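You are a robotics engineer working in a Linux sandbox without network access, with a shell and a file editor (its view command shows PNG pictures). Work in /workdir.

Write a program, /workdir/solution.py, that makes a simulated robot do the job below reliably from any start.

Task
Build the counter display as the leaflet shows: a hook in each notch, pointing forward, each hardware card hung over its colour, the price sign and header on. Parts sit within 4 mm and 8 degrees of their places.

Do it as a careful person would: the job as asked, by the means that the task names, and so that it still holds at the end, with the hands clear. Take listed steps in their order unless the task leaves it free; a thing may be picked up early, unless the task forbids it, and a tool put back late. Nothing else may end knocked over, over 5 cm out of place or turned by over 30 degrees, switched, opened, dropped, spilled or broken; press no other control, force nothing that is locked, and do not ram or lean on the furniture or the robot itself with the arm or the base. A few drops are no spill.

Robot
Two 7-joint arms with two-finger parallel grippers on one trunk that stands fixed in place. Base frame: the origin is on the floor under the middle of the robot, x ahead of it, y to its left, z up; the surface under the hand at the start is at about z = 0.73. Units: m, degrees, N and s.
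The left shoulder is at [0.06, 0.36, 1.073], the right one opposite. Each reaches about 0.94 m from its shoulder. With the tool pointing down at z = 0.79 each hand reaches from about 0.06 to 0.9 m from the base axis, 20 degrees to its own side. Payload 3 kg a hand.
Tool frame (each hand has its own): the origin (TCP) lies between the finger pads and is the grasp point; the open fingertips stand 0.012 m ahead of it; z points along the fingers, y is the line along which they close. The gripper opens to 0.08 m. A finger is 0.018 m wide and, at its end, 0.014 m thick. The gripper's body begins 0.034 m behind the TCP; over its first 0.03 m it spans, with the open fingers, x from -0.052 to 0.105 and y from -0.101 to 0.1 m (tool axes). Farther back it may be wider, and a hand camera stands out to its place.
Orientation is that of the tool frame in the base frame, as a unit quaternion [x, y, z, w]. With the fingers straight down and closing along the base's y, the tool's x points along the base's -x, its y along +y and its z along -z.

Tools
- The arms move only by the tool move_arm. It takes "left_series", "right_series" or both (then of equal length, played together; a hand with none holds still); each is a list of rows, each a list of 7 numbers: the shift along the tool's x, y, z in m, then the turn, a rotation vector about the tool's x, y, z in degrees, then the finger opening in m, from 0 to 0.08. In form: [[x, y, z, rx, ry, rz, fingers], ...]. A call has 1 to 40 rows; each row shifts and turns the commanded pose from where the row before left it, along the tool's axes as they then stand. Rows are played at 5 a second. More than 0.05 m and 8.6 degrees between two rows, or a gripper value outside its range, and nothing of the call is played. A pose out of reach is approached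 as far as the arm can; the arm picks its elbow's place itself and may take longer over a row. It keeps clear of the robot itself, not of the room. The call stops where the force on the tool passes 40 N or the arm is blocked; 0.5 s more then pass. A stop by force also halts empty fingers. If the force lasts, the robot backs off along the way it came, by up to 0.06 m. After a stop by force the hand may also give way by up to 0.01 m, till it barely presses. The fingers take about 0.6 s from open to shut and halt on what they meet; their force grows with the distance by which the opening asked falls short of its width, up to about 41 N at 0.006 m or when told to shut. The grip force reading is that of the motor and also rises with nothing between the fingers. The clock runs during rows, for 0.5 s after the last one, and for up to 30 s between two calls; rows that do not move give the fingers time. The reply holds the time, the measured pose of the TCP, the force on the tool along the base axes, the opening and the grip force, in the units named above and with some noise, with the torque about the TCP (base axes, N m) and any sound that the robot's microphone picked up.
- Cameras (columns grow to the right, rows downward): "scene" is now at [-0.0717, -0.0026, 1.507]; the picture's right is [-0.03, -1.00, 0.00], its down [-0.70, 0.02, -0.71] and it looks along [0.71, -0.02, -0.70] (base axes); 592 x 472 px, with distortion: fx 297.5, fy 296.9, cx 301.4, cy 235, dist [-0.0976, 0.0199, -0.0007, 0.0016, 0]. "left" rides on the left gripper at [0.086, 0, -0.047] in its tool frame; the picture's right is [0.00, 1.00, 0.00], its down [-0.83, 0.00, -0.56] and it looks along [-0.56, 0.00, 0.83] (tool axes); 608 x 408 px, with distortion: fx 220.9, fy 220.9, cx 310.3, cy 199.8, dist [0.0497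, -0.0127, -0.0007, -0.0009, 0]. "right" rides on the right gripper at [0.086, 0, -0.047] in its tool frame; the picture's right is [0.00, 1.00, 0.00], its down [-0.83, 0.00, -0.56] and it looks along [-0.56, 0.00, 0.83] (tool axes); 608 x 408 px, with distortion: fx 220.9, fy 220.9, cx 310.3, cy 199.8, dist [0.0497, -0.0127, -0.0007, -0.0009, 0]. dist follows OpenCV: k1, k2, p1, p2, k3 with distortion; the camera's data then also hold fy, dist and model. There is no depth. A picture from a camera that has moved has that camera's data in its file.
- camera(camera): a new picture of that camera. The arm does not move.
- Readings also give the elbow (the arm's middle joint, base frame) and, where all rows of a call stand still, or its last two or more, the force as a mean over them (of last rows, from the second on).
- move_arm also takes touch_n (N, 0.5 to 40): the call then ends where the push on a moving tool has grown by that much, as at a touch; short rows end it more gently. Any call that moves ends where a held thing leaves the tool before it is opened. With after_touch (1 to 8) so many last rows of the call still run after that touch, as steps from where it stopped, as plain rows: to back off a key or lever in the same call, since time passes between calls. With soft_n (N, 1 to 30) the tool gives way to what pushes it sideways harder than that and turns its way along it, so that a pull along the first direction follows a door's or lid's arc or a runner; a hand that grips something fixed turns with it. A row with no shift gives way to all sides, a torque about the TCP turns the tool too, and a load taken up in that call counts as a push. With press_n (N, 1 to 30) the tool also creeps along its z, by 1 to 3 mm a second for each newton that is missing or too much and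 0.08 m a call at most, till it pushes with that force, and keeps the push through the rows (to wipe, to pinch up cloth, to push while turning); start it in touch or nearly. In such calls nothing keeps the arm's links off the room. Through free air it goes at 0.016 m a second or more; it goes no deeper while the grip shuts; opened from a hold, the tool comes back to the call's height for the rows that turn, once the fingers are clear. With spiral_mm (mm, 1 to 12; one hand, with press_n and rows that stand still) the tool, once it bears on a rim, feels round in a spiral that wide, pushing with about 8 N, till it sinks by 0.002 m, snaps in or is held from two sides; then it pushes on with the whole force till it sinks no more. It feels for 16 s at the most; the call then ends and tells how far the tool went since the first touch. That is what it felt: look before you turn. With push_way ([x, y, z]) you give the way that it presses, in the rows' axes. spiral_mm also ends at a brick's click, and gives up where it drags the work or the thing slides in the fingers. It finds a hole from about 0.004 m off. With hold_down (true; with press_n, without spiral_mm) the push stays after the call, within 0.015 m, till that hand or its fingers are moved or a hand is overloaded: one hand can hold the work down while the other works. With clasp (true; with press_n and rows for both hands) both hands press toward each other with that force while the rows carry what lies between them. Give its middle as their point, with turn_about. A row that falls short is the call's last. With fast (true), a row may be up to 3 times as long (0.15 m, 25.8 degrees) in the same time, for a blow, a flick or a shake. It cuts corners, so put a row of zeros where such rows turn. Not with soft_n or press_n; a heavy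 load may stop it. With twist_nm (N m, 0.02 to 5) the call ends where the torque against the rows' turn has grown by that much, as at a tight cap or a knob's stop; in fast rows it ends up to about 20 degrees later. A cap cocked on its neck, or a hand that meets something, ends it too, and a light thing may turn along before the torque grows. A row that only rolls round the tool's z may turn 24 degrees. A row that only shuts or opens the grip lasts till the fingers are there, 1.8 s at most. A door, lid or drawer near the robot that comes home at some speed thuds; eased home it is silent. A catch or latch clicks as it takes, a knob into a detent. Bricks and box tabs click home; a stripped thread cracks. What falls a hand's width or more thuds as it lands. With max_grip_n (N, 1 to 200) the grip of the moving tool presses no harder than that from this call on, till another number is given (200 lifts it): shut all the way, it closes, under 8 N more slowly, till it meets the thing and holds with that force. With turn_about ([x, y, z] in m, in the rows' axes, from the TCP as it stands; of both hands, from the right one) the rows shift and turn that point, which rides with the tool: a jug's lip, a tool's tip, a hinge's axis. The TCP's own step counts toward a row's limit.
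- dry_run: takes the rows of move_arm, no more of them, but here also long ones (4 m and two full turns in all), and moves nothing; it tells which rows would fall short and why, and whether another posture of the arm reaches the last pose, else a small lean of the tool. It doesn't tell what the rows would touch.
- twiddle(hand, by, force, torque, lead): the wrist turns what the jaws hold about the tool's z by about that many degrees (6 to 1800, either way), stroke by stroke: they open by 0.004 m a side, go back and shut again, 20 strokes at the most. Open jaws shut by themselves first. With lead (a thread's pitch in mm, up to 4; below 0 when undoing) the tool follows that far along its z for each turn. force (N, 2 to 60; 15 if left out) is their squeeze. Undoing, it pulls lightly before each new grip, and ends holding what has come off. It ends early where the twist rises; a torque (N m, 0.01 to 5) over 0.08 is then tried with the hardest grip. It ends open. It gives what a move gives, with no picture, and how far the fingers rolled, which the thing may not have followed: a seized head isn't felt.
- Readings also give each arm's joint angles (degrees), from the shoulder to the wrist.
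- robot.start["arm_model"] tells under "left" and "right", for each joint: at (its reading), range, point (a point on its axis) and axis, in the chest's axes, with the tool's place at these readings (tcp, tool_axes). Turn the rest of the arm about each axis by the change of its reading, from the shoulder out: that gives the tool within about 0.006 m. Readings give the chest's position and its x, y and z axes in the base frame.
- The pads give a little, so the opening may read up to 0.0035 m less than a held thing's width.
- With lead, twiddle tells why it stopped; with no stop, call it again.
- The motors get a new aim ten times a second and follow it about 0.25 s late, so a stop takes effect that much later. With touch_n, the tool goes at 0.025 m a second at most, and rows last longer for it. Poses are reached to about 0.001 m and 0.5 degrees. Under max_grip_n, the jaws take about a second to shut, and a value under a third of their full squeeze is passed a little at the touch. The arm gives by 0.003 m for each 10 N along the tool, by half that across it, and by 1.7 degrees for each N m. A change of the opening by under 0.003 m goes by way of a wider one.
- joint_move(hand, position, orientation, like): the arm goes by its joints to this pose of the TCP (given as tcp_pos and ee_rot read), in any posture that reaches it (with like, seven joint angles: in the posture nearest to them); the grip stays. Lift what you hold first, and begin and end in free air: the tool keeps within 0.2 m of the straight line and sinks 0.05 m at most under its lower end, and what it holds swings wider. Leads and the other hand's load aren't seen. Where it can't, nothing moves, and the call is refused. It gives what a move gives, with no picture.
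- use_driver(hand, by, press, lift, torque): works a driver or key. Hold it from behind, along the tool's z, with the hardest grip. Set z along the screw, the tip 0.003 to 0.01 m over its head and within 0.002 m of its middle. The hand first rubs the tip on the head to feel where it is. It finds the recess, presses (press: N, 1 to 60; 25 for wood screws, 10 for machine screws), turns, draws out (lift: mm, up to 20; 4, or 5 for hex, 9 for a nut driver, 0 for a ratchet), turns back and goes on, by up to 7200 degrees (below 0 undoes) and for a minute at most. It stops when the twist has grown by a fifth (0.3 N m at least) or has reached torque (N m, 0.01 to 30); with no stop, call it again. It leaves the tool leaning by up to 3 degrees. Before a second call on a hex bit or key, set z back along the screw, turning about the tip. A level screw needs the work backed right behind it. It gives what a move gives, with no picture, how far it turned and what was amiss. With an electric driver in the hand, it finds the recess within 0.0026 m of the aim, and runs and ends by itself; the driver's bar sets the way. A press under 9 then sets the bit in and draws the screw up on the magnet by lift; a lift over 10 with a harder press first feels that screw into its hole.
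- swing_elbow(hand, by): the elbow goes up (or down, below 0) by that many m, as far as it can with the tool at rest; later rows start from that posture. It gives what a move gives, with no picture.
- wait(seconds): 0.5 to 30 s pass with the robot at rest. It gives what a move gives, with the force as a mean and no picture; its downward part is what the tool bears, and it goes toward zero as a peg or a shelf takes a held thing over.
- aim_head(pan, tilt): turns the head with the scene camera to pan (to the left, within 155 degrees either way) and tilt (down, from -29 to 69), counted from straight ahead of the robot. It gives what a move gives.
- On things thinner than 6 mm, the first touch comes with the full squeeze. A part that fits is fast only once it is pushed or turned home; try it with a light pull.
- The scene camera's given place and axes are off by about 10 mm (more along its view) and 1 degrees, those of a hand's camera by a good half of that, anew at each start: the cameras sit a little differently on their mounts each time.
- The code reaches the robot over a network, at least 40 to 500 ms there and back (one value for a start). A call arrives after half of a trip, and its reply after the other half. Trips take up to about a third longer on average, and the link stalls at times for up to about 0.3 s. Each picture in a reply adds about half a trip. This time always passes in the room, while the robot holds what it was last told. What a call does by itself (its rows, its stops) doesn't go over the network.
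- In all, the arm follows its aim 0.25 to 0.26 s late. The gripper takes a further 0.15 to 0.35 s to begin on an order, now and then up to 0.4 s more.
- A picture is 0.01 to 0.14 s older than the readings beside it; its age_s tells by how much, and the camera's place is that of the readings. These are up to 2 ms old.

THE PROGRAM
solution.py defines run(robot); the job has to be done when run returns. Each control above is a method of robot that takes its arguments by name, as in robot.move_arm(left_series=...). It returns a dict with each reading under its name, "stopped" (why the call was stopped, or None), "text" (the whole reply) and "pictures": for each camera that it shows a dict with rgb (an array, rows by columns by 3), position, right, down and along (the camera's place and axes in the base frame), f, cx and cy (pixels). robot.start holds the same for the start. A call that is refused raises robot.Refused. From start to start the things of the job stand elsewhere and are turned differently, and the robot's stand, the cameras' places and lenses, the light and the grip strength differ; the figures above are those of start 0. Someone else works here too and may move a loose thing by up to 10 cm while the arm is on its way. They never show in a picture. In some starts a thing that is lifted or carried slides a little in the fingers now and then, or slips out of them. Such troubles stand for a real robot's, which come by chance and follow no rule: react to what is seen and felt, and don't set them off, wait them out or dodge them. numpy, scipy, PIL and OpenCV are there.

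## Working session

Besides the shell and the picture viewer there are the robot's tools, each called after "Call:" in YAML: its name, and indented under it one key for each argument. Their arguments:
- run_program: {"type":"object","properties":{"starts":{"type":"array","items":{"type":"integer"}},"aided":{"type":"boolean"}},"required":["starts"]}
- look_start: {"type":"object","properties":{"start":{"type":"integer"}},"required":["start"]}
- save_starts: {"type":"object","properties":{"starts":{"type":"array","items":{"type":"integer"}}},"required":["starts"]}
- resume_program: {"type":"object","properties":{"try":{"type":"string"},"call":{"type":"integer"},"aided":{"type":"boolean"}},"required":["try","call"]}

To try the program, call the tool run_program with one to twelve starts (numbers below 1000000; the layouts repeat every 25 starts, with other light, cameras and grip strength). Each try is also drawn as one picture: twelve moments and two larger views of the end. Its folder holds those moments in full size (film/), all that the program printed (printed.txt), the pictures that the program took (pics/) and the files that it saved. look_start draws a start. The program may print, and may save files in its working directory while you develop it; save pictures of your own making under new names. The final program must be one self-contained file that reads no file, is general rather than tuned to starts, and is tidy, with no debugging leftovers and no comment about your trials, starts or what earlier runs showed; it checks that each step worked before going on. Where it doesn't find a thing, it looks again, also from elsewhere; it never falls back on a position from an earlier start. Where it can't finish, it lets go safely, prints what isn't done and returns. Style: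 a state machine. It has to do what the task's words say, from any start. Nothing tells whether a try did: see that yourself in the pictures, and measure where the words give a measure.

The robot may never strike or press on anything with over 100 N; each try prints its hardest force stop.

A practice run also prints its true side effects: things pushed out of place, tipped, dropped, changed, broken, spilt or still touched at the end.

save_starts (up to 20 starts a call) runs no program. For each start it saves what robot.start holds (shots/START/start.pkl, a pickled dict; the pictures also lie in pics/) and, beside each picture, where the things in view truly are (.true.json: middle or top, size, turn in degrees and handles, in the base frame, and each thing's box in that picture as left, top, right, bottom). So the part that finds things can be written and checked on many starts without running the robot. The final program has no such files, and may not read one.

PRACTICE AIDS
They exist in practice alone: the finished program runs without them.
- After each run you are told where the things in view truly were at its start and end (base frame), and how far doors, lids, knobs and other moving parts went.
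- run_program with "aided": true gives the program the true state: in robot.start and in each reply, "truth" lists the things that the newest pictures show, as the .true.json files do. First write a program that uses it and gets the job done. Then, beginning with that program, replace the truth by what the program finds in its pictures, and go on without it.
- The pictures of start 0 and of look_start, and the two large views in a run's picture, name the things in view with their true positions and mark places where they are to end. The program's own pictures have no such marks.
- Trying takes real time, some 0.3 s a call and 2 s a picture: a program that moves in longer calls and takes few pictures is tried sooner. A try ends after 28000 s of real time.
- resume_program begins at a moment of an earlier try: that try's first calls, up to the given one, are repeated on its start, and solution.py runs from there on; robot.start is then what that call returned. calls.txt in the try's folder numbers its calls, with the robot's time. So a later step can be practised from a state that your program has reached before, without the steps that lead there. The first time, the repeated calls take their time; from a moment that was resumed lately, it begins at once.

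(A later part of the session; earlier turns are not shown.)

```bash
cd /workdir; wc src/*.py; cat build.py; cat src/j_build.py | head -420
```

```text
   113    430   3244 src/a_geom.py
   109    741   5766 src/b_kin.py
   180   1156   9098 src/c_shape.py
   207   1640  11934 src/d_kit.py
   287   1983  16379 src/e_view.py
   209   1274   9995 src/f_world.py
   403   2868  24802 src/f_z_find.py
   251   1334  12309 src/g_arm.py
   446   2911  25550 src/h_plan.py
   293   1780  15810 src/i_eyes.py
   333   1540  15269 src/j_build.py
  2831  17657 150156 total
import glob,sys
src=''.join(open(f).read() for f in sorted(glob.glob('/workdir/src/*.py')))
if sys.argv[1:]==['final']: open('/workdir/solution.py','w').write(src)
else:
    open('/workdir/dev/whole.py','w').write(src)
    open('/workdir/solution.py','w').write("import sys; sys.path.insert(0,'/workdir/dev')\nfrom tracer import run\n")
print(len(src.split('\n')),'lines')


# ---------------------------------------------------------------- the job

State = enum.Enum("State", "SURVEY SEARCH CHOOSE DRAG APPROACH GRIP LIFT ROUTE CARRY WATCH ALIGN INSERT TRUE_UP "
                           "SET_DOWN RELEASE VERIFY RECOVER INSPECT FINISH DONE")

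MOST_SETBACKS, MOST_TROUBLES, MOST_SEARCHES, MOST_ROUTES = 24, 40, 4, 6
NUDGES = np.array([(0, 0), (0, 0), (1, 0), (-1, 0), (0, 1), (0, -1), (2, 0), (-2, 0), (1, 1), (-1, -1), (1, -1), (-1, 1)]) * 1.2


class Builder:
    """The state machine. Each state is a method that does one step, checks it and names the next state."""

    def __init__(self, robot):
        self.world = World()
        self.rig = Rig(robot, self.world)
        self.eyes, self.strategy = Eyes(self.rig), Strategy(self.rig)
        self.plan = self.leg = self.way_out = None
        self.surveys = self.searches = self.troubles = self.routes = self.nudges = 0
        self.inspected = False

    def run(self, state=State.SURVEY):
        while state is not State.DONE:
            try:
                state = getattr(self, state.name.lower())()
            except Trouble as trouble:
                print(f"{state.name.lower()}: {trouble}")
                self.troubles += 1
                state = State.DONE if state is State.FINISH else State.RECOVER if self.troubles < MOST_TROUBLES else State.FINISH
        undone = [place.name for place in self.world.places if not place.part]
        print("Not done: " + ", ".join(undone) if undone else "The display is built.")

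    @property
    def arm(self):
        return self.leg.arm

    @property
    def part(self):
        return self.leg.part

    @property
    def place(self):
        return self.leg.destination.place

    def survey(self):
        for arm in self.rig.arms:
            arm.park()
        self.surveys += 1
        look = self.eyes.first_survey if self.world.leaflet.pose is None else self.eyes.survey
        look(scatter=0.05 * (self.surveys > 1))
        return State.CHOOSE

    def search(self):
        """Seek the lost parts: first round where they were last seen, then all over the table."""
        self.searches += 1
        lost = [part for part in self.world.lost() if part.last_seen is not None]
        if self.searches > 1 or not lost:
            return State.SURVEY
        self.eyes.look_around(apply(lost[0].last_seen, lost[0].shape.middle))
        return State.CHOOSE

    def choose(self):
        self.leg = None
        if self.world.lost() and self.searches < MOST_SEARCHES:
            return State.SEARCH
        for part in self.world.lost():
            part.missing = True
        self.searches = self.routes = self.nudges = 0
        empty = [place for place in self.world.places if not place.part]
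        due = next((place for place in empty if place.kind is empty[0].kind and place.setbacks < MOST_SETBACKS), None)
        if due in (None, self.world.places[-1]) and not self.inspected:
            return State.INSPECT
        if due is None:
            return State.FINISH
        self.inspected = due is self.world.places[-1]
        errand = self.strategy.errand(due)
        if errand:
            due.setbacks += 1
            self.plan, self.leg = errand
            return State.APPROACH
        self.leg = self.strategy.last_resort(due)
        for part in self.world.parts:
            part.misses = part.misses[-2:]
        due.setbacks += MOST_SETBACKS // (6 if self.leg else 2)
        return State.DRAG if self.leg else State.SURVEY

    def drag(self):
        """Press the shut fingertips on the part, draw it toward the robot, and see where it has got to."""
        arm, part, way = self.arm, self.part, self.leg.destination.way[0] * (1, 1, 0)
        arm.other.park()
        arm.fingers(0)
        arm.travel(self.leg.postures[0])
        over = part.pose @ self.leg.grip.poses[0]
        if arm.feel(over, force=2) or arm.feel(moved(over, -0.025 * Z), step=0.0013, force=2):
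            arm.glide(moved(arm.aim, way), step=0.002, press_n=3, push_way=(-arm.pose[2, :3]).tolist())
            part.pose = moved(part.pose, way)
        arm.feel(moved(arm.pose, 0.02 * Z), force=10)
        arm.withdraw(STANDOFF)
        self.eyes.look_around(part.middle)
        return State.CHOOSE

    def missed(self, why):
        return Trouble(f"the {self.part.name} {why}")

    def approach(self):
        """Bring the open hand up to the part, and see that the part is where it was thought to be."""
        arm, part, grip, expected = self.arm, self.part, self.leg.grip, self.part.pose
        arm.other.park()
        postures, costs = arm.reach(site_of(self.world, part).paths(grip.takes), self.world.obstacles(part))
        arm.fingers(grip.spans[0] + 2 * FINGER_SPARE)
        way = arm.route(postures[0, 0]) if np.isfinite(costs[0]) else None
        if way is None:
            raise self.missed("is out of reach")
        arm.follow(way)
        self.eyes.glance(arm)
        self.eyes.locate(part, busy=arm)
        if part.pose is None or not within(part.miss(expected), 0.0035, 6):
            self.world.take_stock()
            return State.CHOOSE
        arm.other.park()
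        if arm.feel(part.pose @ grip.takes[0] @ shift(z=-0.028)):
            raise self.missed("is not free to be taken")
        self.eyes.shoot(arm).play = 0.1
        if not self.eyes.confirm(part, least=-0.6) or not within(part.miss(expected), 0.005, 9):
            raise self.missed("is not where it was")
        return State.GRIP

    def grip(self):
        arm, part, grip = self.arm, self.part, self.leg.grip
        target = part.pose @ grip.takes[0]
        if arm.feel(target @ shift(z=-0.004)) or arm.feel(target, step=0.0013, force=3):
            if (inv(target) @ arm.pose)[2, 3] < -0.003:
                raise self.missed("is not free to be taken")
            arm.glide(arm.pose @ shift(z=-0.0004))
        else:
            arm.settle(target, 0.0005)
        arm.fingers(0)
        width, straight, askew = arm.width, grip.widths[0], grip.spans[0]
        if not straight - PAD_GIVE < width < askew + 0.002:
            arm.fingers(max(askew, width) + 2 * FINGER_SPARE)
            raise self.missed(f"is not in the fingers as it should be: they stand at {1000 * width:.1f} mm")
        self.way_out = site_of(self.world, part).way
        self.world.vacate(part)
        tool = between(grip.poses[0], grip.takes[0], np.clip((width - straight) / (askew - straight + 1e-6), 0, 1))
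        arm.hold(part, grip.but(widths=np.maximum(grip.widths, width)), tool @ shift(z=(inv(target) @ arm.pose)[2, 3]))
        return State.LIFT

    def lift(self):
        start = self.arm.pose
        if self.arm.feel(*[moved(start, offset) for offset in self.way_out], force=10):
            self.arm.feel(start)
            self.arm.release()
            raise self.missed("is caught on something")
        self.eyes.check_hold(self.arm)
        return State.ROUTE

    def route(self):
        """See where the part can go as it now sits in the fingers; after many attempts, any free spot will do."""
        self.routes += 1
        planner = self.strategy.planner(self.part)
        errand = first_of([functools.partial(planner.onward, self.leg.destination), self.plan] * (self.routes <= MOST_ROUTES)
                          + [planner.anywhere] * (self.routes <= MOST_ROUTES + 3))
        if not errand:
            self.let_go(self.arm)
            raise Trouble(f"there is nowhere to bring the {self.part.name}")
        self.leg = errand[1]
        return State.CARRY

    def carry(self):
        self.arm.other.park()
        self.arm.travel(self.leg.postures[-1])
        if self.eyes.check_hold(self.arm):
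            return State.ROUTE
        return State.WATCH if self.place else State.SET_DOWN

    def watch(self):
        """Let the other hand look on while the part goes in."""
        self.eyes.watch(self.arm, self.leg.destination, self.leg.room())
        return State.ALIGN if self.may_go_in() else State.ROUTE

    def may_go_in(self):
        """Measure the hold and the place anew; tells whether the part has not slid and the arm still has room on its way in."""
        arm = self.arm
        if self.eyes.check_hold(arm, self.place):
            return False
        path = self.leg.destination.renewed(self.world).paths(arm.grip.poses)[0]
        postures, _ = arm.chain.solve(path, np.tile(arm.posture, (len(path), 1)))
        return arm.link_room(postures, self.world.obstacles(self.part)).min() > 0.004

    def tool_for(self, offset):
        """The tool's pose with the held part at this offset from its seat, and nudged as it is to be by now."""
        nudge = NUDGES[self.nudges % len(NUDGES)] @ np.diag(self.place.play)[self.place.play > 0]
        return self.part.nearest(self.world.off_seat(self.place, offset + nudge)) @ self.arm.grip.poses[0]

    def back_out(self, way):
        """Draw the part out of its place along what is left of this way."""
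        depth = np.linalg.norm(self.arm.pose[:3, 3] - self.tool_for(0)[:3, 3])
        self.arm.feel(*[self.tool_for(offset) for offset in way if np.linalg.norm(offset) > depth], force=15)

    def align(self):
        """Line the part up with its place by sight, just before it would touch."""
        arm, mouth = self.arm, self.place.way[-2]
        if not arm.feel(self.tool_for(mouth)):
            arm.settle(self.tool_for(mouth))
            if self.may_go_in():
                arm.settle(self.tool_for(mouth))
                return State.INSERT
        self.back_out(self.place.way)
        return State.ROUTE

    def sunk(self):
        """The held part's height over its seat if it seems to be below it, and so must have slid up in the fingers."""
        return min(self.part.middle[2] - apply(self.world.seat(self.place), self.part.shape.middle)[2], 0)

    def insert(self):
        """Feel the part in, and see that it is in; if it meets a rim, try a little to the side."""
        arm, place = self.arm, self.place
        way = (*place.way[-3::-1], Z * (place.drop or -0.02))
        rests = arm.feel(*[self.tool_for(offset) for offset in way], step=0.0015, force=place.force) and not place.drop
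        if gap(arm.pose, self.tool_for(Z * (self.sunk() if rests else place.drop)))[0] < 0.0045:
            self.eyes.check_hold(arm, place)
            if place.kind is CARD:
                arm.feel(self.tool_for(Z * place.drop), step=0.0015, force=place.force)
            if within(self.part.miss(self.world.off_seat(place, Z * (self.sunk() if rests else place.drop))), 0.0045, 7):
                return State.TRUE_UP if place.kind in (CROSSBAR, HEADER) else State.RELEASE
        self.back_out(place.way[:-1])
        self.nudges += 1
        if self.nudges >= len(NUDGES):
            raise self.missed("does not go into its place")
        return State.ALIGN

    def true_up(self):
        """Rock both posts back and upright again: with their feet at the front of the sockets, the cards cannot lean them."""
        arm, home = self.arm, self.world.plinth @ self.place.home
        back, side = home[:3, 0], 1 if apply(inv(home), arm.pose[:3, 3])[1] > 0 else -1
        upright = moved(arm.pose, back * (back @ (apply(home, self.part.shape.middle) - self.part.middle)))
        arm.feel(moved(upright, 0.008 * back + 0.001 * Z), step=0.0008, force=6)
        nearer_post = home @ shift(y=side * POST_Y[1] / 1000)
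        arm.glide(nearer_post @ turn(Z, 0.6 * side) @ inv(nearer_post) @ arm.aim, step=0.0008)
        arm.glide(moved(upright, 0.002 * back), step=0.001)
        return State.RELEASE

    def set_down(self):
        self.arm.other.park()
        target = self.leg.destination.pose @ self.arm.grip.poses[0]
        if not self.arm.feel(moved(target, 0.005 * Z), force=3):
            self.arm.feel(moved(target, -0.015 * Z), step=0.0013, force=2.5)
        return State.RELEASE

    def release(self):
        self.arm.release()
        if self.arm.withdraw(STANDOFF):
            raise Trouble("the hand has met something as it drew back")
        return State.VERIFY

    def verify(self):
        """See that the part has come to rest where it should."""
        part, place, let_go = self.part, self.place, self.part.pose
        self.eyes.glance(self.arm)
        if place:
            part.pose = part.nearest(self.world.rest(place))
            self.eyes.gauge(place, {})
        self.eyes.locate(part, let_go)
        if part.pose is None:
            raise Trouble(f"the {part.name} is not where it was let go")
        if place:
            place.tries += 1
            well = self.eyes.sits_well(part, place, place.tries < 3)
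            if not well:
                self.eyes.look_at_part(part)
                well = self.eyes.sits_well(part, place, place.tries < 3)
            if well:
                place.fill(part)
            else:
                print(f"the {part.name} sits badly and is taken again")
        if part.kind is HEADER:
            self.eyes.update([other.part for other in self.world.places if other.part and other.kind is CARD])
        return State.CHOOSE

    def recover(self):
        """Get the hands free, with any part set down, and have a fresh look."""
        leg, self.inspected = self.leg, False
        if leg:
            leg.part.misses.append(leg.grip.takes[0])
        if leg and leg.arm.load:
            if self.place:
                self.back_out(self.place.way)
            leg.arm.feel(moved(leg.arm.pose, 0.02 * Z))
            self.routes = max(self.routes, MOST_ROUTES)
            return State.ROUTE
        self.leg = None
        if self.world.leaflet.pose is None:
            return State.SURVEY
        if leg and not leg.arm.parked_now():
            leg.arm.withdraw(0.05)
            if leg.part.pose is not None:
                self.eyes.look_around(leg.part.middle)
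        return State.CHOOSE

    def let_go(self, arm):
        """Lower the held part till it touches, and open the fingers."""
        part = arm.load
        arm.feel(moved(arm.pose, Z * (TABLE_HEIGHT - apply(part.pose, part.shape.corners)[:, 2].min())), force=3)
        arm.release()
        self.world.lose(part)

    def inspect(self):
        """Look the display over before it is topped off; a part out of true is fitted anew, unless it carries another."""
        self.eyes.views = []
        for side in (1, 1, -1, -1):
            self.eyes.look_at(apply(self.world.board, [(0.04, side * y, z) for y in (0.03, 0.1, 0.15) for z in (0.05, 0.13, 0.19)]), 0.22)
        self.eyes.update([place.part for place in self.world.places if place.part])
        for place in self.world.places:
            part, strictly = place.part, place.kind is PRICE and place.tries < 3
            if part and not self.world.bears(part) and not self.eyes.sits_well(part, place, strictly):
                print(f"the {part.name} sits badly and is taken again")
                place.part = None
        self.inspected = True
        return State.CHOOSE

    def finish(self):
        for arm in self.rig.arms:
            if arm.load:
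                self.let_go(arm)
                arm.withdraw(STANDOFF)
        for arm in self.rig.arms:
            arm.park()
        return State.DONE


def run(robot):
    Builder(robot).run()
```

```bash
cd /workdir; cat src/h_plan.py
```

```text
# ---------------------------------------------------------------- choosing grips and stations

SPOTS = np.array([shift(x, y) @ turn(Z, degrees) for x in np.arange(-0.15, 0.05, 0.015)
                  for y in np.arange(-0.4, 0.41, 0.025) for degrees in range(0, 360, 30)])


class Site:
    """Where a part is taken from or brought to; `way` lists the offsets by which it leaves that pose."""

    def __init__(self, T, way=(0.05 * Z,), place=None):
        self.pose, self.way, self.place = T, np.array(way, float), place

    def paths(self, grips):
        """Tool poses for each grip: drawn back, at the part, then along its way out."""
        at = self.pose @ grips
        return np.stack([at @ shift(z=-STANDOFF), at] + [moved(at, offset) for offset in self.way], 1)

    def renewed(self, world):
        """The same site of its place, as the supports have last been measured."""
        return min(sites_at(world, self.place), key=lambda site: gap(site.pose, self.pose)[1])


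def sites_at(world, place):
    """The sites of a place, one for each way round that its part fits."""
    way = (place.way - place.drop * Z) @ world.seat(place)[:3, :3].T
    return [Site(world.off_seat(place, place.drop * Z) @ twin, way, place) for twin in place.kind.twins]


def site_of(world, part):
    """A part's present site: it leaves upward, unless it is a card that hangs on a hook."""
    place = world.hanger(part)
    if not place:
        return Site(part.pose)
    seat, hole = world.seat(place), HOLE_Z / 1000 * Z
    way = apply(seat, place.way + hole) - apply(part.pose, hole)
    return Site(part.pose, [offset for offset in way if offset @ seat[:3, 0] < 0.002] or way[-1:])


class Leg:
    """One transfer by one arm: its grip, its destination and its postures there."""

    def __init__(self, part, arm, grip, destination, postures, score):
        self.part, self.arm, self.grip = part, arm, grip
        self.destination, self.postures, self.score = destination, postures, score

    def room(self):
        """The room that the arm, the hand and the part take up at the destination."""
        hand = hand_boxes(self.grip.widths[0]) + self.part.shape.solid.carried(inv(self.grip.poses[0]))
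        return sum((self.arm.links(q) + hand.carried(T) for q, T in zip(self.postures, self.destination.paths(self.grip.poses)[0])),
                   Boxes())


def families(grips):
    """A number for each way of facing the part and place along it."""
    keys = np.c_[np.round(grips.takes[:, :3, :3].reshape(-1, 9) * 20), np.round(grips.points / 0.03)]
    return np.unique(keys + 0.0, axis=0, return_inverse=True)[1].ravel()


def distinct(grips, scores, most):
    """Indices of the best grips, with only one of each family."""
    order = np.argsort(-scores)[:np.isfinite(scores).sum()]
    return order[np.sort(np.unique(families(grips.only(order)), return_index=True)[1])][:most] if len(order) else order


class Planner:
    """Finds a grip that suits both ends of a transfer, if need be with the part set down between."""

    def __init__(self, rig, part, things=None):
        self.rig, self.world, self.part, self.kind = rig, rig.world, part, part.kind
        self.ground, self.things = self.world.ground(), self.world.things(part) if things is None else things
        self.obstacles = self.ground + self.things
        self.sources = functools.cache(self.sources)

    def rate(self, arm, grips, site):
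        """How well each grip suits a site, before the arm's postures are known."""
        scores = arm.chain.ease(site.paths(grips.poses)).min(1)
        if site.place:
            scores[~grips.firm] = -np.inf
        live = np.flatnonzero(np.isfinite(scores))
        clear = grips.only(live).gaps(site.pose, self.ground, 0.002) > GRAZE
        scores[live[~clear]] = -np.inf
        live = live[clear]
        room = grips.only(live).gaps(site.pose, self.things, 0.005)
        for offset, share in itertools.product(site.way, (0.3, 0.65, 1)):
            room = np.minimum(room, grips.only(live).gaps(moved(site.pose, share * offset), self.things, 0.005, 0))
        scores[live] += np.where(room > GRAZE, (room - 0.005) * 100, -np.inf)
        return scores

    def feasible(self, arm, grips, scores, site):
        """Indices of the rated grips that the arm has postures for, and their scores less the cost of these."""
        chosen = distinct(grips, scores, 60)
        if not len(chosen):
            return chosen, np.zeros(0)
        family = families(grips)
        costs = np.full(family.max() + 1, np.inf)
        costs[family[chosen]] = arm.reach(site.paths(grips.poses[chosen]), self.obstacles)[1]
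        scores = scores - costs[family]
        return np.flatnonzero(np.isfinite(scores)), scores[np.isfinite(scores)]

    def askew(self):
        """Grips at a finer choice of leans, with the open fingers askew to the part, which may turn into line as they shut."""
        T, solid, grips = self.part.pose, self.kind.shape.solid, self.kind.grips
        grips = grips.only((np.abs((T @ grips.poses)[:, 2, 1]) < 0.7) & ((T @ grips.poses)[:, 2, 2] < 0.1))
        found = grips.only([])
        for pitch, upright, degrees in itertools.product((0, -5, 5), (True, False), (0, -11, 11, -22, 22, -33, 33, -42, 42)):
            if not degrees and not upright:
                continue
            poses = grips.turned(grips.poses[:, :3, 1], pitch) @ grips.poses
            axes = T[2, :3] if upright else unit(np.cross(T[2, :3], poses[:, :3, 1]))
            skew = grips.but(poses=poses, takes=grips.turned(axes, degrees) @ poses, margins=grips.margins * 0.4,
                             merits=grips.merits - 1 - abs(degrees) / 20, firm=grips.firm & False)
            skew = skew.only(np.isfinite([arm.chain.ease(T @ skew.takes) for arm in self.rig.arms]).any(0))
            skew = skew.only(skew.taking().gaps(T, self.obstacles, 0.002, 0) > 0)
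            for width in np.unique(skew.widths):
                these = skew.only(skew.widths == width)
                for pad in (0, 4):
                    these = these.only(finger_boxes(width - 0.005).only([pad]).gaps(these.takes, solid, 0.001) < -0.002)
                turned = T @ these.takes @ inv(these.poses)
                these = these.only((solid.gaps(turned, self.things, 0.001) > -0.002)
                                   & (self.world.sunk(self.kind.shape, turned) < 0.007))
                for span in np.arange(width + 0.002, 0.073, 0.004):
                    these = these.but(spans=np.full(len(these), span))
                    clear = hand_boxes(span + 0.003, STANDOFF, 0.004).gaps(these.takes, solid, 0.001) > 0
                    found, these = found + these.only(clear), these.only(~clear)
        return found

    def pinned(self, things):
        """Whether one of the things lies on the part or hangs on its rod."""
        if self.world.hanger(self.part):
            return False
        solid = self.part.shape.solid
        poses = np.array([moved(self.part.pose, rise * Z) for rise in np.linspace(0, 0.05, 25)])
        gaps = solid.gaps(poses, things, 0.001)
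        return gaps.min() < min(gaps[0], 0) - 0.0025 or solid.only(solid.paints == Paint.STEEL).gaps(poses[:1], things, 0)[0] < -0.007

    def sources(self, askew=False):
        """For each arm that holds the part or can take it: its grips and their scores."""
        for arm in self.rig.arms:
            if arm.load is self.part:
                return [(arm, arm.grip, np.zeros(1))]
        site, found = site_of(self.world, self.part), []
        if self.pinned(self.things):
            return []
        grips = self.askew() if askew else self.kind.grips
        misses = sum(np.abs(grips.takes[:, :3, :3] - miss[:3, :3]).max((1, 2)) < 0.3 for miss in self.part.misses)
        merits = np.where(misses < 3, grips.merits - 1.5 * misses, -np.inf)
        for arm in self.rig.arms:
            good, scores = self.feasible(arm, grips.taking(), self.rate(arm, grips.taking(), site) + merits, site)
            if len(good):
                found.append((arm, grips.only(good), scores))
        return found

    def any_sources(self):
        return self.sources(False) or self.sources(True)

    def endings(self, sites):
        """For each arm and each site, the grips with which it can bring the part there, and their scores."""
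        grips, found = self.kind.grips, []
        for arm, site in itertools.product(self.rig.arms, sites):
            good, scores = self.feasible(arm, grips, self.rate(arm, grips, site) + grips.merits, site)
            if len(good):
                found.append((arm, grips.only(good), scores))
        return found

    def direct(self, sources, sites):
        """The best leg from the sources straight to one of the sites."""
        legs = []
        for (arm, grips, scores), site in itertools.product(sources, sites):
            scores = scores + self.rate(arm, grips, site)
            chosen = distinct(grips, scores, 12)
            if len(chosen):
                bring, costs = arm.reach(site.paths(grips.poses[chosen]), self.obstacles)
                legs += [Leg(self.part, arm, grips.only([k]), site, postures, scores[k] - cost)
                         for k, postures, cost in zip(chosen, bring, costs) if np.isfinite(cost)]
        return max(legs, key=lambda leg: leg.score, default=None)

    def spots(self, shunned, rest):
        """Free places on the board to set the part down in one way, and their merits; the price sign stands only in its holder."""
        shape, board = self.kind.shape, self.world.board
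        if self.kind is PRICE and rest[2, 2] > 0.99:
            poses = board @ IN_HOLDERS[PRICE][0] @ np.array(self.kind.twins)
            poses = poses[(shape.solid.gaps(poses, self.things + shunned, 0.001) > 0) & (self.part.miss(poses[0])[0] > 0.01)]
            return poses, np.zeros(len(poses))
        poses = SPOTS @ rest
        corners = poses[:, :2, :3] @ shape.corners.T + poses[:, :2, 3:]
        poses = board @ poses[(np.abs(corners).max(2) < BOARD.high[:2] - 0.006).all(1)]
        room = Boxes([pose(shape.middle)], [(shape.high - shape.low) / 2]).gaps(poses, self.things + shunned, 0.05)
        middles = poses[:, :3, :3] @ shape.middle + poses[:, :3, 3]
        merits = room * 15 - np.abs(middles[:, 1] - board[1, 3]) - np.linalg.norm(middles - self.part.middle, axis=1)
        return poses[room > 0.008], merits[room > 0.008]

    def promise(self, options, poses):
        """A quick guess at how well the best of the grips suits each pose; all these rest in the same way.

        A grip that would sink the hand a little into the board may yet do at its edge."""
        best = np.full(len(poses), -np.inf)
        for arm, grips, scores in options if len(poses) else ():
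            room = grips.gaps(poses[0], self.ground, 0.002)
            scores = scores - np.select([room > GRAZE, room > -0.03], [0, 3 - 100 * room], np.inf)
            chosen = distinct(grips, scores, 30)
            if len(chosen):
                best = np.maximum(best, (arm.chain.ease(poses[:, None] @ grips.poses[chosen]) + scores[chosen]).max(1))
        return best

    def by_stop(self, sources, endings, layings, stations, later, shunned):
        """A leg to a station, or to a spot on the board, from which one of the endings can take the part on.

        layings: pairs of a way to rest and the way in which the part is set down for it
        later: a planner for things as they will stand by then"""
        spots = [(poses, poses @ inv(rest) @ laid, merits)
                 for rest, laid in layings for poses, merits in [later.spots(self.things + shunned, rest)]]
        promise = np.concatenate([self.promise(sources, laid) + self.promise(endings, poses) for poses, laid, _ in spots])
        poses, laid, merits = map(np.concatenate, zip(*spots))
        order = np.argsort(-(merits + promise))[:np.isfinite(promise).sum()]
        order = order[np.unique(np.geomspace(1, len(order), 200).astype(int)) - 1] if len(order) else order
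        stops = [(site, site, 1) for site in stations] + [(Site(laid[k], [0.04 * Z]), Site(poses[k]), merits[k]) for k in order]
        found = []
        for end, start, merit in stops:
            suits = all(any(np.isfinite(planner.rate(arm, grips, site)).any() for arm, grips, _ in options)
                        for planner, options, site in ((later, endings, start), (self, sources, end)))
            first = suits and self.direct(sources, [end])
            second = first and later.direct(endings, [start])
            if second:
                first.score += second.score + merit
                found.append(first)
            if len(found) >= 8:
                break
        return max(found, key=lambda leg: leg.score, default=None)

    def aside(self, endings, stations=(), later=None, shunned=Boxes()):
        """A leg to a stop from which one of the endings can take the part on, or else any firm grip."""
        firm = self.kind.grips.only(self.kind.grips.firm)
        for takers, askew, layings in itertools.product((endings, [(arm, firm, firm.merits) for arm in self.rig.arms]), (False, True),
                                                        ([(rest, rest) for rest in self.kind.stable], self.kind.tipped)):
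            if takers and layings and self.sources(askew):
                leg = self.by_stop(self.sources(askew), takers, layings, stations, later or self, shunned)
                if leg:
                    return leg
        return None

    def into_the_open(self, shunned=Boxes()):
        """A leg that moves the part, in the way that it lies now, to where there is room for a grip that can turn it over."""
        grips, up = self.kind.grips, self.part.pose[2, :3]
        rest = max((rest @ twin for rest in self.kind.rests for twin in self.kind.twins), key=lambda rest: rest[2, :3] @ up)
        turners = grips.only(np.any([grips.gaps(self.world.board @ T, self.ground, 0.002) > GRAZE for T in self.kind.stable], axis=0))
        takers = [(arm, turners, turners.merits) for arm in self.rig.arms]
        legs = (self.by_stop(self.sources(askew), takers, [(rest, rest)], (), self, shunned + self.part.solid)
                for askew in (False, True) if rest[2, :3] @ up > 0.8 and self.sources(askew))
        return next(filter(None, legs), None)

    def onward(self, site):
        """A leg that brings the held part to the site; a spot on the board may be missed by a little in height."""
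        sites = [site.renewed(self.world)] if site.place else [Site(moved(site.pose, rise * Z), site.way) for rise in (0, 0.003, 0.006)]
        return next(filter(None, (self.direct(self.sources(), [site]) for site in sites)), None)

    def anywhere(self):
        """A leg that lays the held part on a free spot: in a stable way if the hand allows, or else tilted as it is now."""
        (arm, grip, _), = self.sources()
        stable = itertools.product((0, 0.003, 0.006, 0.012), self.kind.stable)
        for rise, rest in (*stable, *itertools.product((0, 0.01, 0.025), [self.kind.resting(self.part.pose[2, :3])])):
            poses, merits = self.spots(Boxes(), rest)
            poses = moved(poses, rise * Z)
            merits = merits + arm.chain.ease(poses @ grip.poses[0]) - [gap(T, self.part.pose)[1] / 100 for T in poses]
            legs = (self.direct(self.sources(), [Site(T, [0.04 * Z])]) for T in poses[np.argsort(-merits)[:20]])
            leg = next(filter(None, legs), None)
            if leg:
                return leg
        return None

    def dragged(self):
        """A leg that only draws the part a little way toward the robot, with the shut fingertips pressed on it."""
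        part, leans = self.part, list(itertools.product(range(0, 65, 5), range(0, 360, 15), range(0, 360, 90)))
        skin = apply(part.pose, part.shape.skin)
        near_end = skin[skin[:, 0].argmin()] - part.middle
        for share, degrees in itertools.product((0.15, 0.5, 0.75), (0, -30, 30, -60, 60, -90, 90)):
            way = apply(turn(Z, degrees), -0.035 * self.world.board[:3, 0])
            if part.shape.solid.gaps(moved(part.pose, way + 0.003 * Z)[None], self.things, 0.001)[0] < 0:
                continue
            tip = inv(part.pose) @ shift(*(part.middle + share * near_end)[:2], apply(part.pose, part.shape.corners)[:, 2].max() + 0.008)
            poses = np.array([tip @ turn(Z, heading) @ turn(Y, 180 - lean) @ turn(Z, roll) @ shift(z=-0.012)
                              for lean, heading, roll in leans])
            nought = np.zeros(len(poses))
            tips = Grips(poses=poses, widths=nought, takes=poses, spans=nought, merits=nought, points=0 * poses[:, :3, 3],
                         firm=nought > 0, margins=nought + 0.015)
            leg = self.direct([(arm, tips, nought) for arm in self.rig.arms], [Site(part.pose, [way - 0.01 * Z])])
            if leg:
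                return leg
        return None


class Strategy:
    """Decides which part to move next and where to: first those that the display would shut in, then the next in order.

    It answers with errands: a function that plans a leg from where the part is, and the leg that it gives now."""

    def __init__(self, rig):
        self.rig, self.world = rig, rig.world
        self.verdicts, self.slack = {}, 0.0

    def planner(self, part):
        """A planner for things as they stand; the hand may push loose parts aside by the slack."""
        loose = self.world.loose(part)
        small = [other for other in loose if other.kind in (HOOK, CARD)]
        return Planner(self.rig, part, sum((other.solid.grown(-self.slack) for other in small), self.world.things(part, *small)))

    def alone(self, part, filled=()):
        """A planner for the part with all loose parts gone and these places filled."""
        built = [place.kind.shape.solid.carried(self.world.board @ place.home).grown(0.003) for place in filled if not place.part]
        return Planner(self.rig, part, sum(built, self.world.things(part, *self.world.loose())))

    def at_its_turn(self, part):
        places = self.world.places
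        return self.alone(part, places[:max(k for k, place in enumerate(places) if place.takes(part))])

    def places_for(self, part):
        return [place for place in self.world.places if place.takes(part) and not place.part]

    def endangered(self, part):
        """Whether the part will be out of reach when its turn has come."""
        T, verdict = self.verdicts.get(part, (None, None))
        if T is None or part.miss(T)[0] > 0.003 or part.miss(T)[1] > 3:
            verdict = not self.at_its_turn(part).sources()
            self.verdicts[part] = part.pose, verdict
        return verdict

    def in_the_way(self, place, part):
        """The loose parts that lie where this one has to pass into the place."""
        poses = sites_at(self.world, place)[0].paths(np.eye(4)[None])[0, 1:]
        return [other for other in self.world.loose(part) if part.shape.solid.gaps(poses, other.solid, 0.002).min() < 0]

    def send(self, part, place):
        """The next leg on a part's way to a place, if need be by way of a like place or of the board."""
        planner, sites = self.planner(part), sites_at(self.world, place)
        leg = planner.direct(planner.any_sources(), sites)
        endings = not leg and planner.any_sources() and planner.endings(sites)
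        if endings:
            leg = planner.aside(endings, [site for other in self.places_for(part) if other is not place and part.kind is POST
                                          and not self.in_the_way(other, part) for site in sites_at(self.world, other)])
        return leg or endings and planner.into_the_open()

    def clear(self, part, shunned=Boxes()):
        """The next leg on a part's way to a spot where it can be had at its turn."""
        planner, later = self.planner(part), self.at_its_turn(part)
        sites = [site for place in self.places_for(part)[:1] for site in sites_at(self.world, place)]
        return planner.any_sources() and (planner.aside(later.endings(sites), (), later, shunned) or planner.into_the_open(shunned))

    def hindrances(self, part, T, options):
        """For a few of the grips on the part at T: the loose parts in the hand's way, and the room that it needs."""
        found = []
        for _, grips, scores in options:
            for k in distinct(grips, scores, 30):
                hand = hand_boxes(grips.spans[k] + 2 * FINGER_SPARE, STANDOFF, 0.005).carried(T @ grips.takes[k])
                hand += hand.carried(shift(z=0.04))
                others = [other for other in self.world.loose(part) if hand.gaps(np.eye(4)[None], other.solid, 0.002)[0] < 0.001]
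                found.append((len(others) - 0.1 * scores[k], others, hand))
        return [(others, hand) for _, others, hand in sorted(found, key=lambda option: option[0])]

    def unblock(self, part, hindrances, place, depth=2):
        """An errand that takes one of the hindrances out of the way; `place` is the one that is due."""
        tried = set()
        for others, hand in hindrances:
            for other in others:
                if other not in tried:
                    tried.add(other)
                    plans = [functools.partial(self.clear, other, hand.grown(0.01))]
                    if place.takes(other) and self.alone(part, [place]).any_sources():
                        plans.insert(0, functools.partial(self.send, other, place))
                    errand = first_of(plans) or depth and self.uncover(other, place, depth - 1)
                    if errand:
                        return errand
        return None

    def uncover(self, part, place, depth=2):
        """An errand that helps the hand to get at the part."""
        planner = self.planner(part)
        lying_on = [other for other in self.world.loose(part) if planner.pinned(other.solid)]
        if lying_on:
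            return self.unblock(part, [(lying_on, part.solid.grown(0.05))], place, depth)
        if not planner.any_sources():
            return self.unblock(part, self.hindrances(part, part.pose, self.alone(part).any_sources()), place, depth)
        return None

    def make_way(self, part, place):
        """An errand that gives the hand room at a place: for a grip in which the part can be had now, or else for any."""
        planner, sites = self.alone(part), sites_at(self.world, place)
        leg = planner.direct(planner.sources(), sites)
        if not leg:
            return self.unblock(part, self.hindrances(part, sites[0].pose, planner.endings(sites[:1])), place)
        room = leg.room().grown(0.01)
        others = [other for other in self.world.loose(part) if room.gaps(np.eye(4)[None], other.solid, 0.002)[0] < 0]
        return self.unblock(part, [(others, room)], place)

    def take_down(self, part):
        """An errand that takes the last part off the display again, if the display shuts this one in."""
        built = [place.part for place in self.world.places if place.part]
        if built and not self.alone(part).any_sources():
            if Planner(self.rig, part, self.world.things(*self.world.loose(), *built)).any_sources():
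                return first_of([functools.partial(self.clear, built[-1], part.solid.grown(0.08))])
        return None

    def rescue(self, place):
        """An errand that gets a part away from where it would be out of reach at its turn."""
        errands = (first_of([functools.partial(self.clear, part)]) or self.uncover(part, place) or self.take_down(part)
                   for part in self.world.loose() if self.endangered(part))
        return next(filter(None, errands), None)

    def fill(self, place):
        """An errand that brings a part nearer to the place."""
        later = self.world.places[self.world.places.index(place):]
        parts = self.world.loose() + [other.part for other in later if other.part and other.kind is POST]
        parts = [part for part in parts if place.takes(part)]
        for part in parts:
            intruders = [other for other in self.in_the_way(place, part) if other not in parts]
            if intruders:
                return self.unblock(part, [(intruders, Boxes())], place)
        parts = [part for part in parts if not self.in_the_way(place, part)]
        errands = [first_of([functools.partial(self.send, part, place)]) for part in parts]
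        if any(errands):
            return max(filter(None, errands), key=lambda errand: errand[1].score + 10 * (errand[1].destination.place is place))
        return next(filter(None, (self.uncover(part, place) or self.make_way(part, place) for part in parts)), None)

    def errand(self, place):
        """What to do next while this place is due."""
        for step in (self.rescue, self.fill):
            for self.slack in (0.0, 0.003, 0.007):
                errand = step(place)
                if errand:
                    return errand
        return None

    def last_resort(self, place):
        """A leg that drags a part for this place away from where it lies and no grip suits it."""
        legs = (self.planner(part).dragged() for part in self.world.loose()
                if place.takes(part) and part.middle[2] < self.world.board[2, 3] + 0.04 and not self.planner(part).any_sources())
        return next(filter(None, legs), None)


def first_of(plans):
    """The first plan that yields a leg, and that leg."""
    for plan in plans:
        leg = plan()
        if leg:
            return plan, leg
    return None
```

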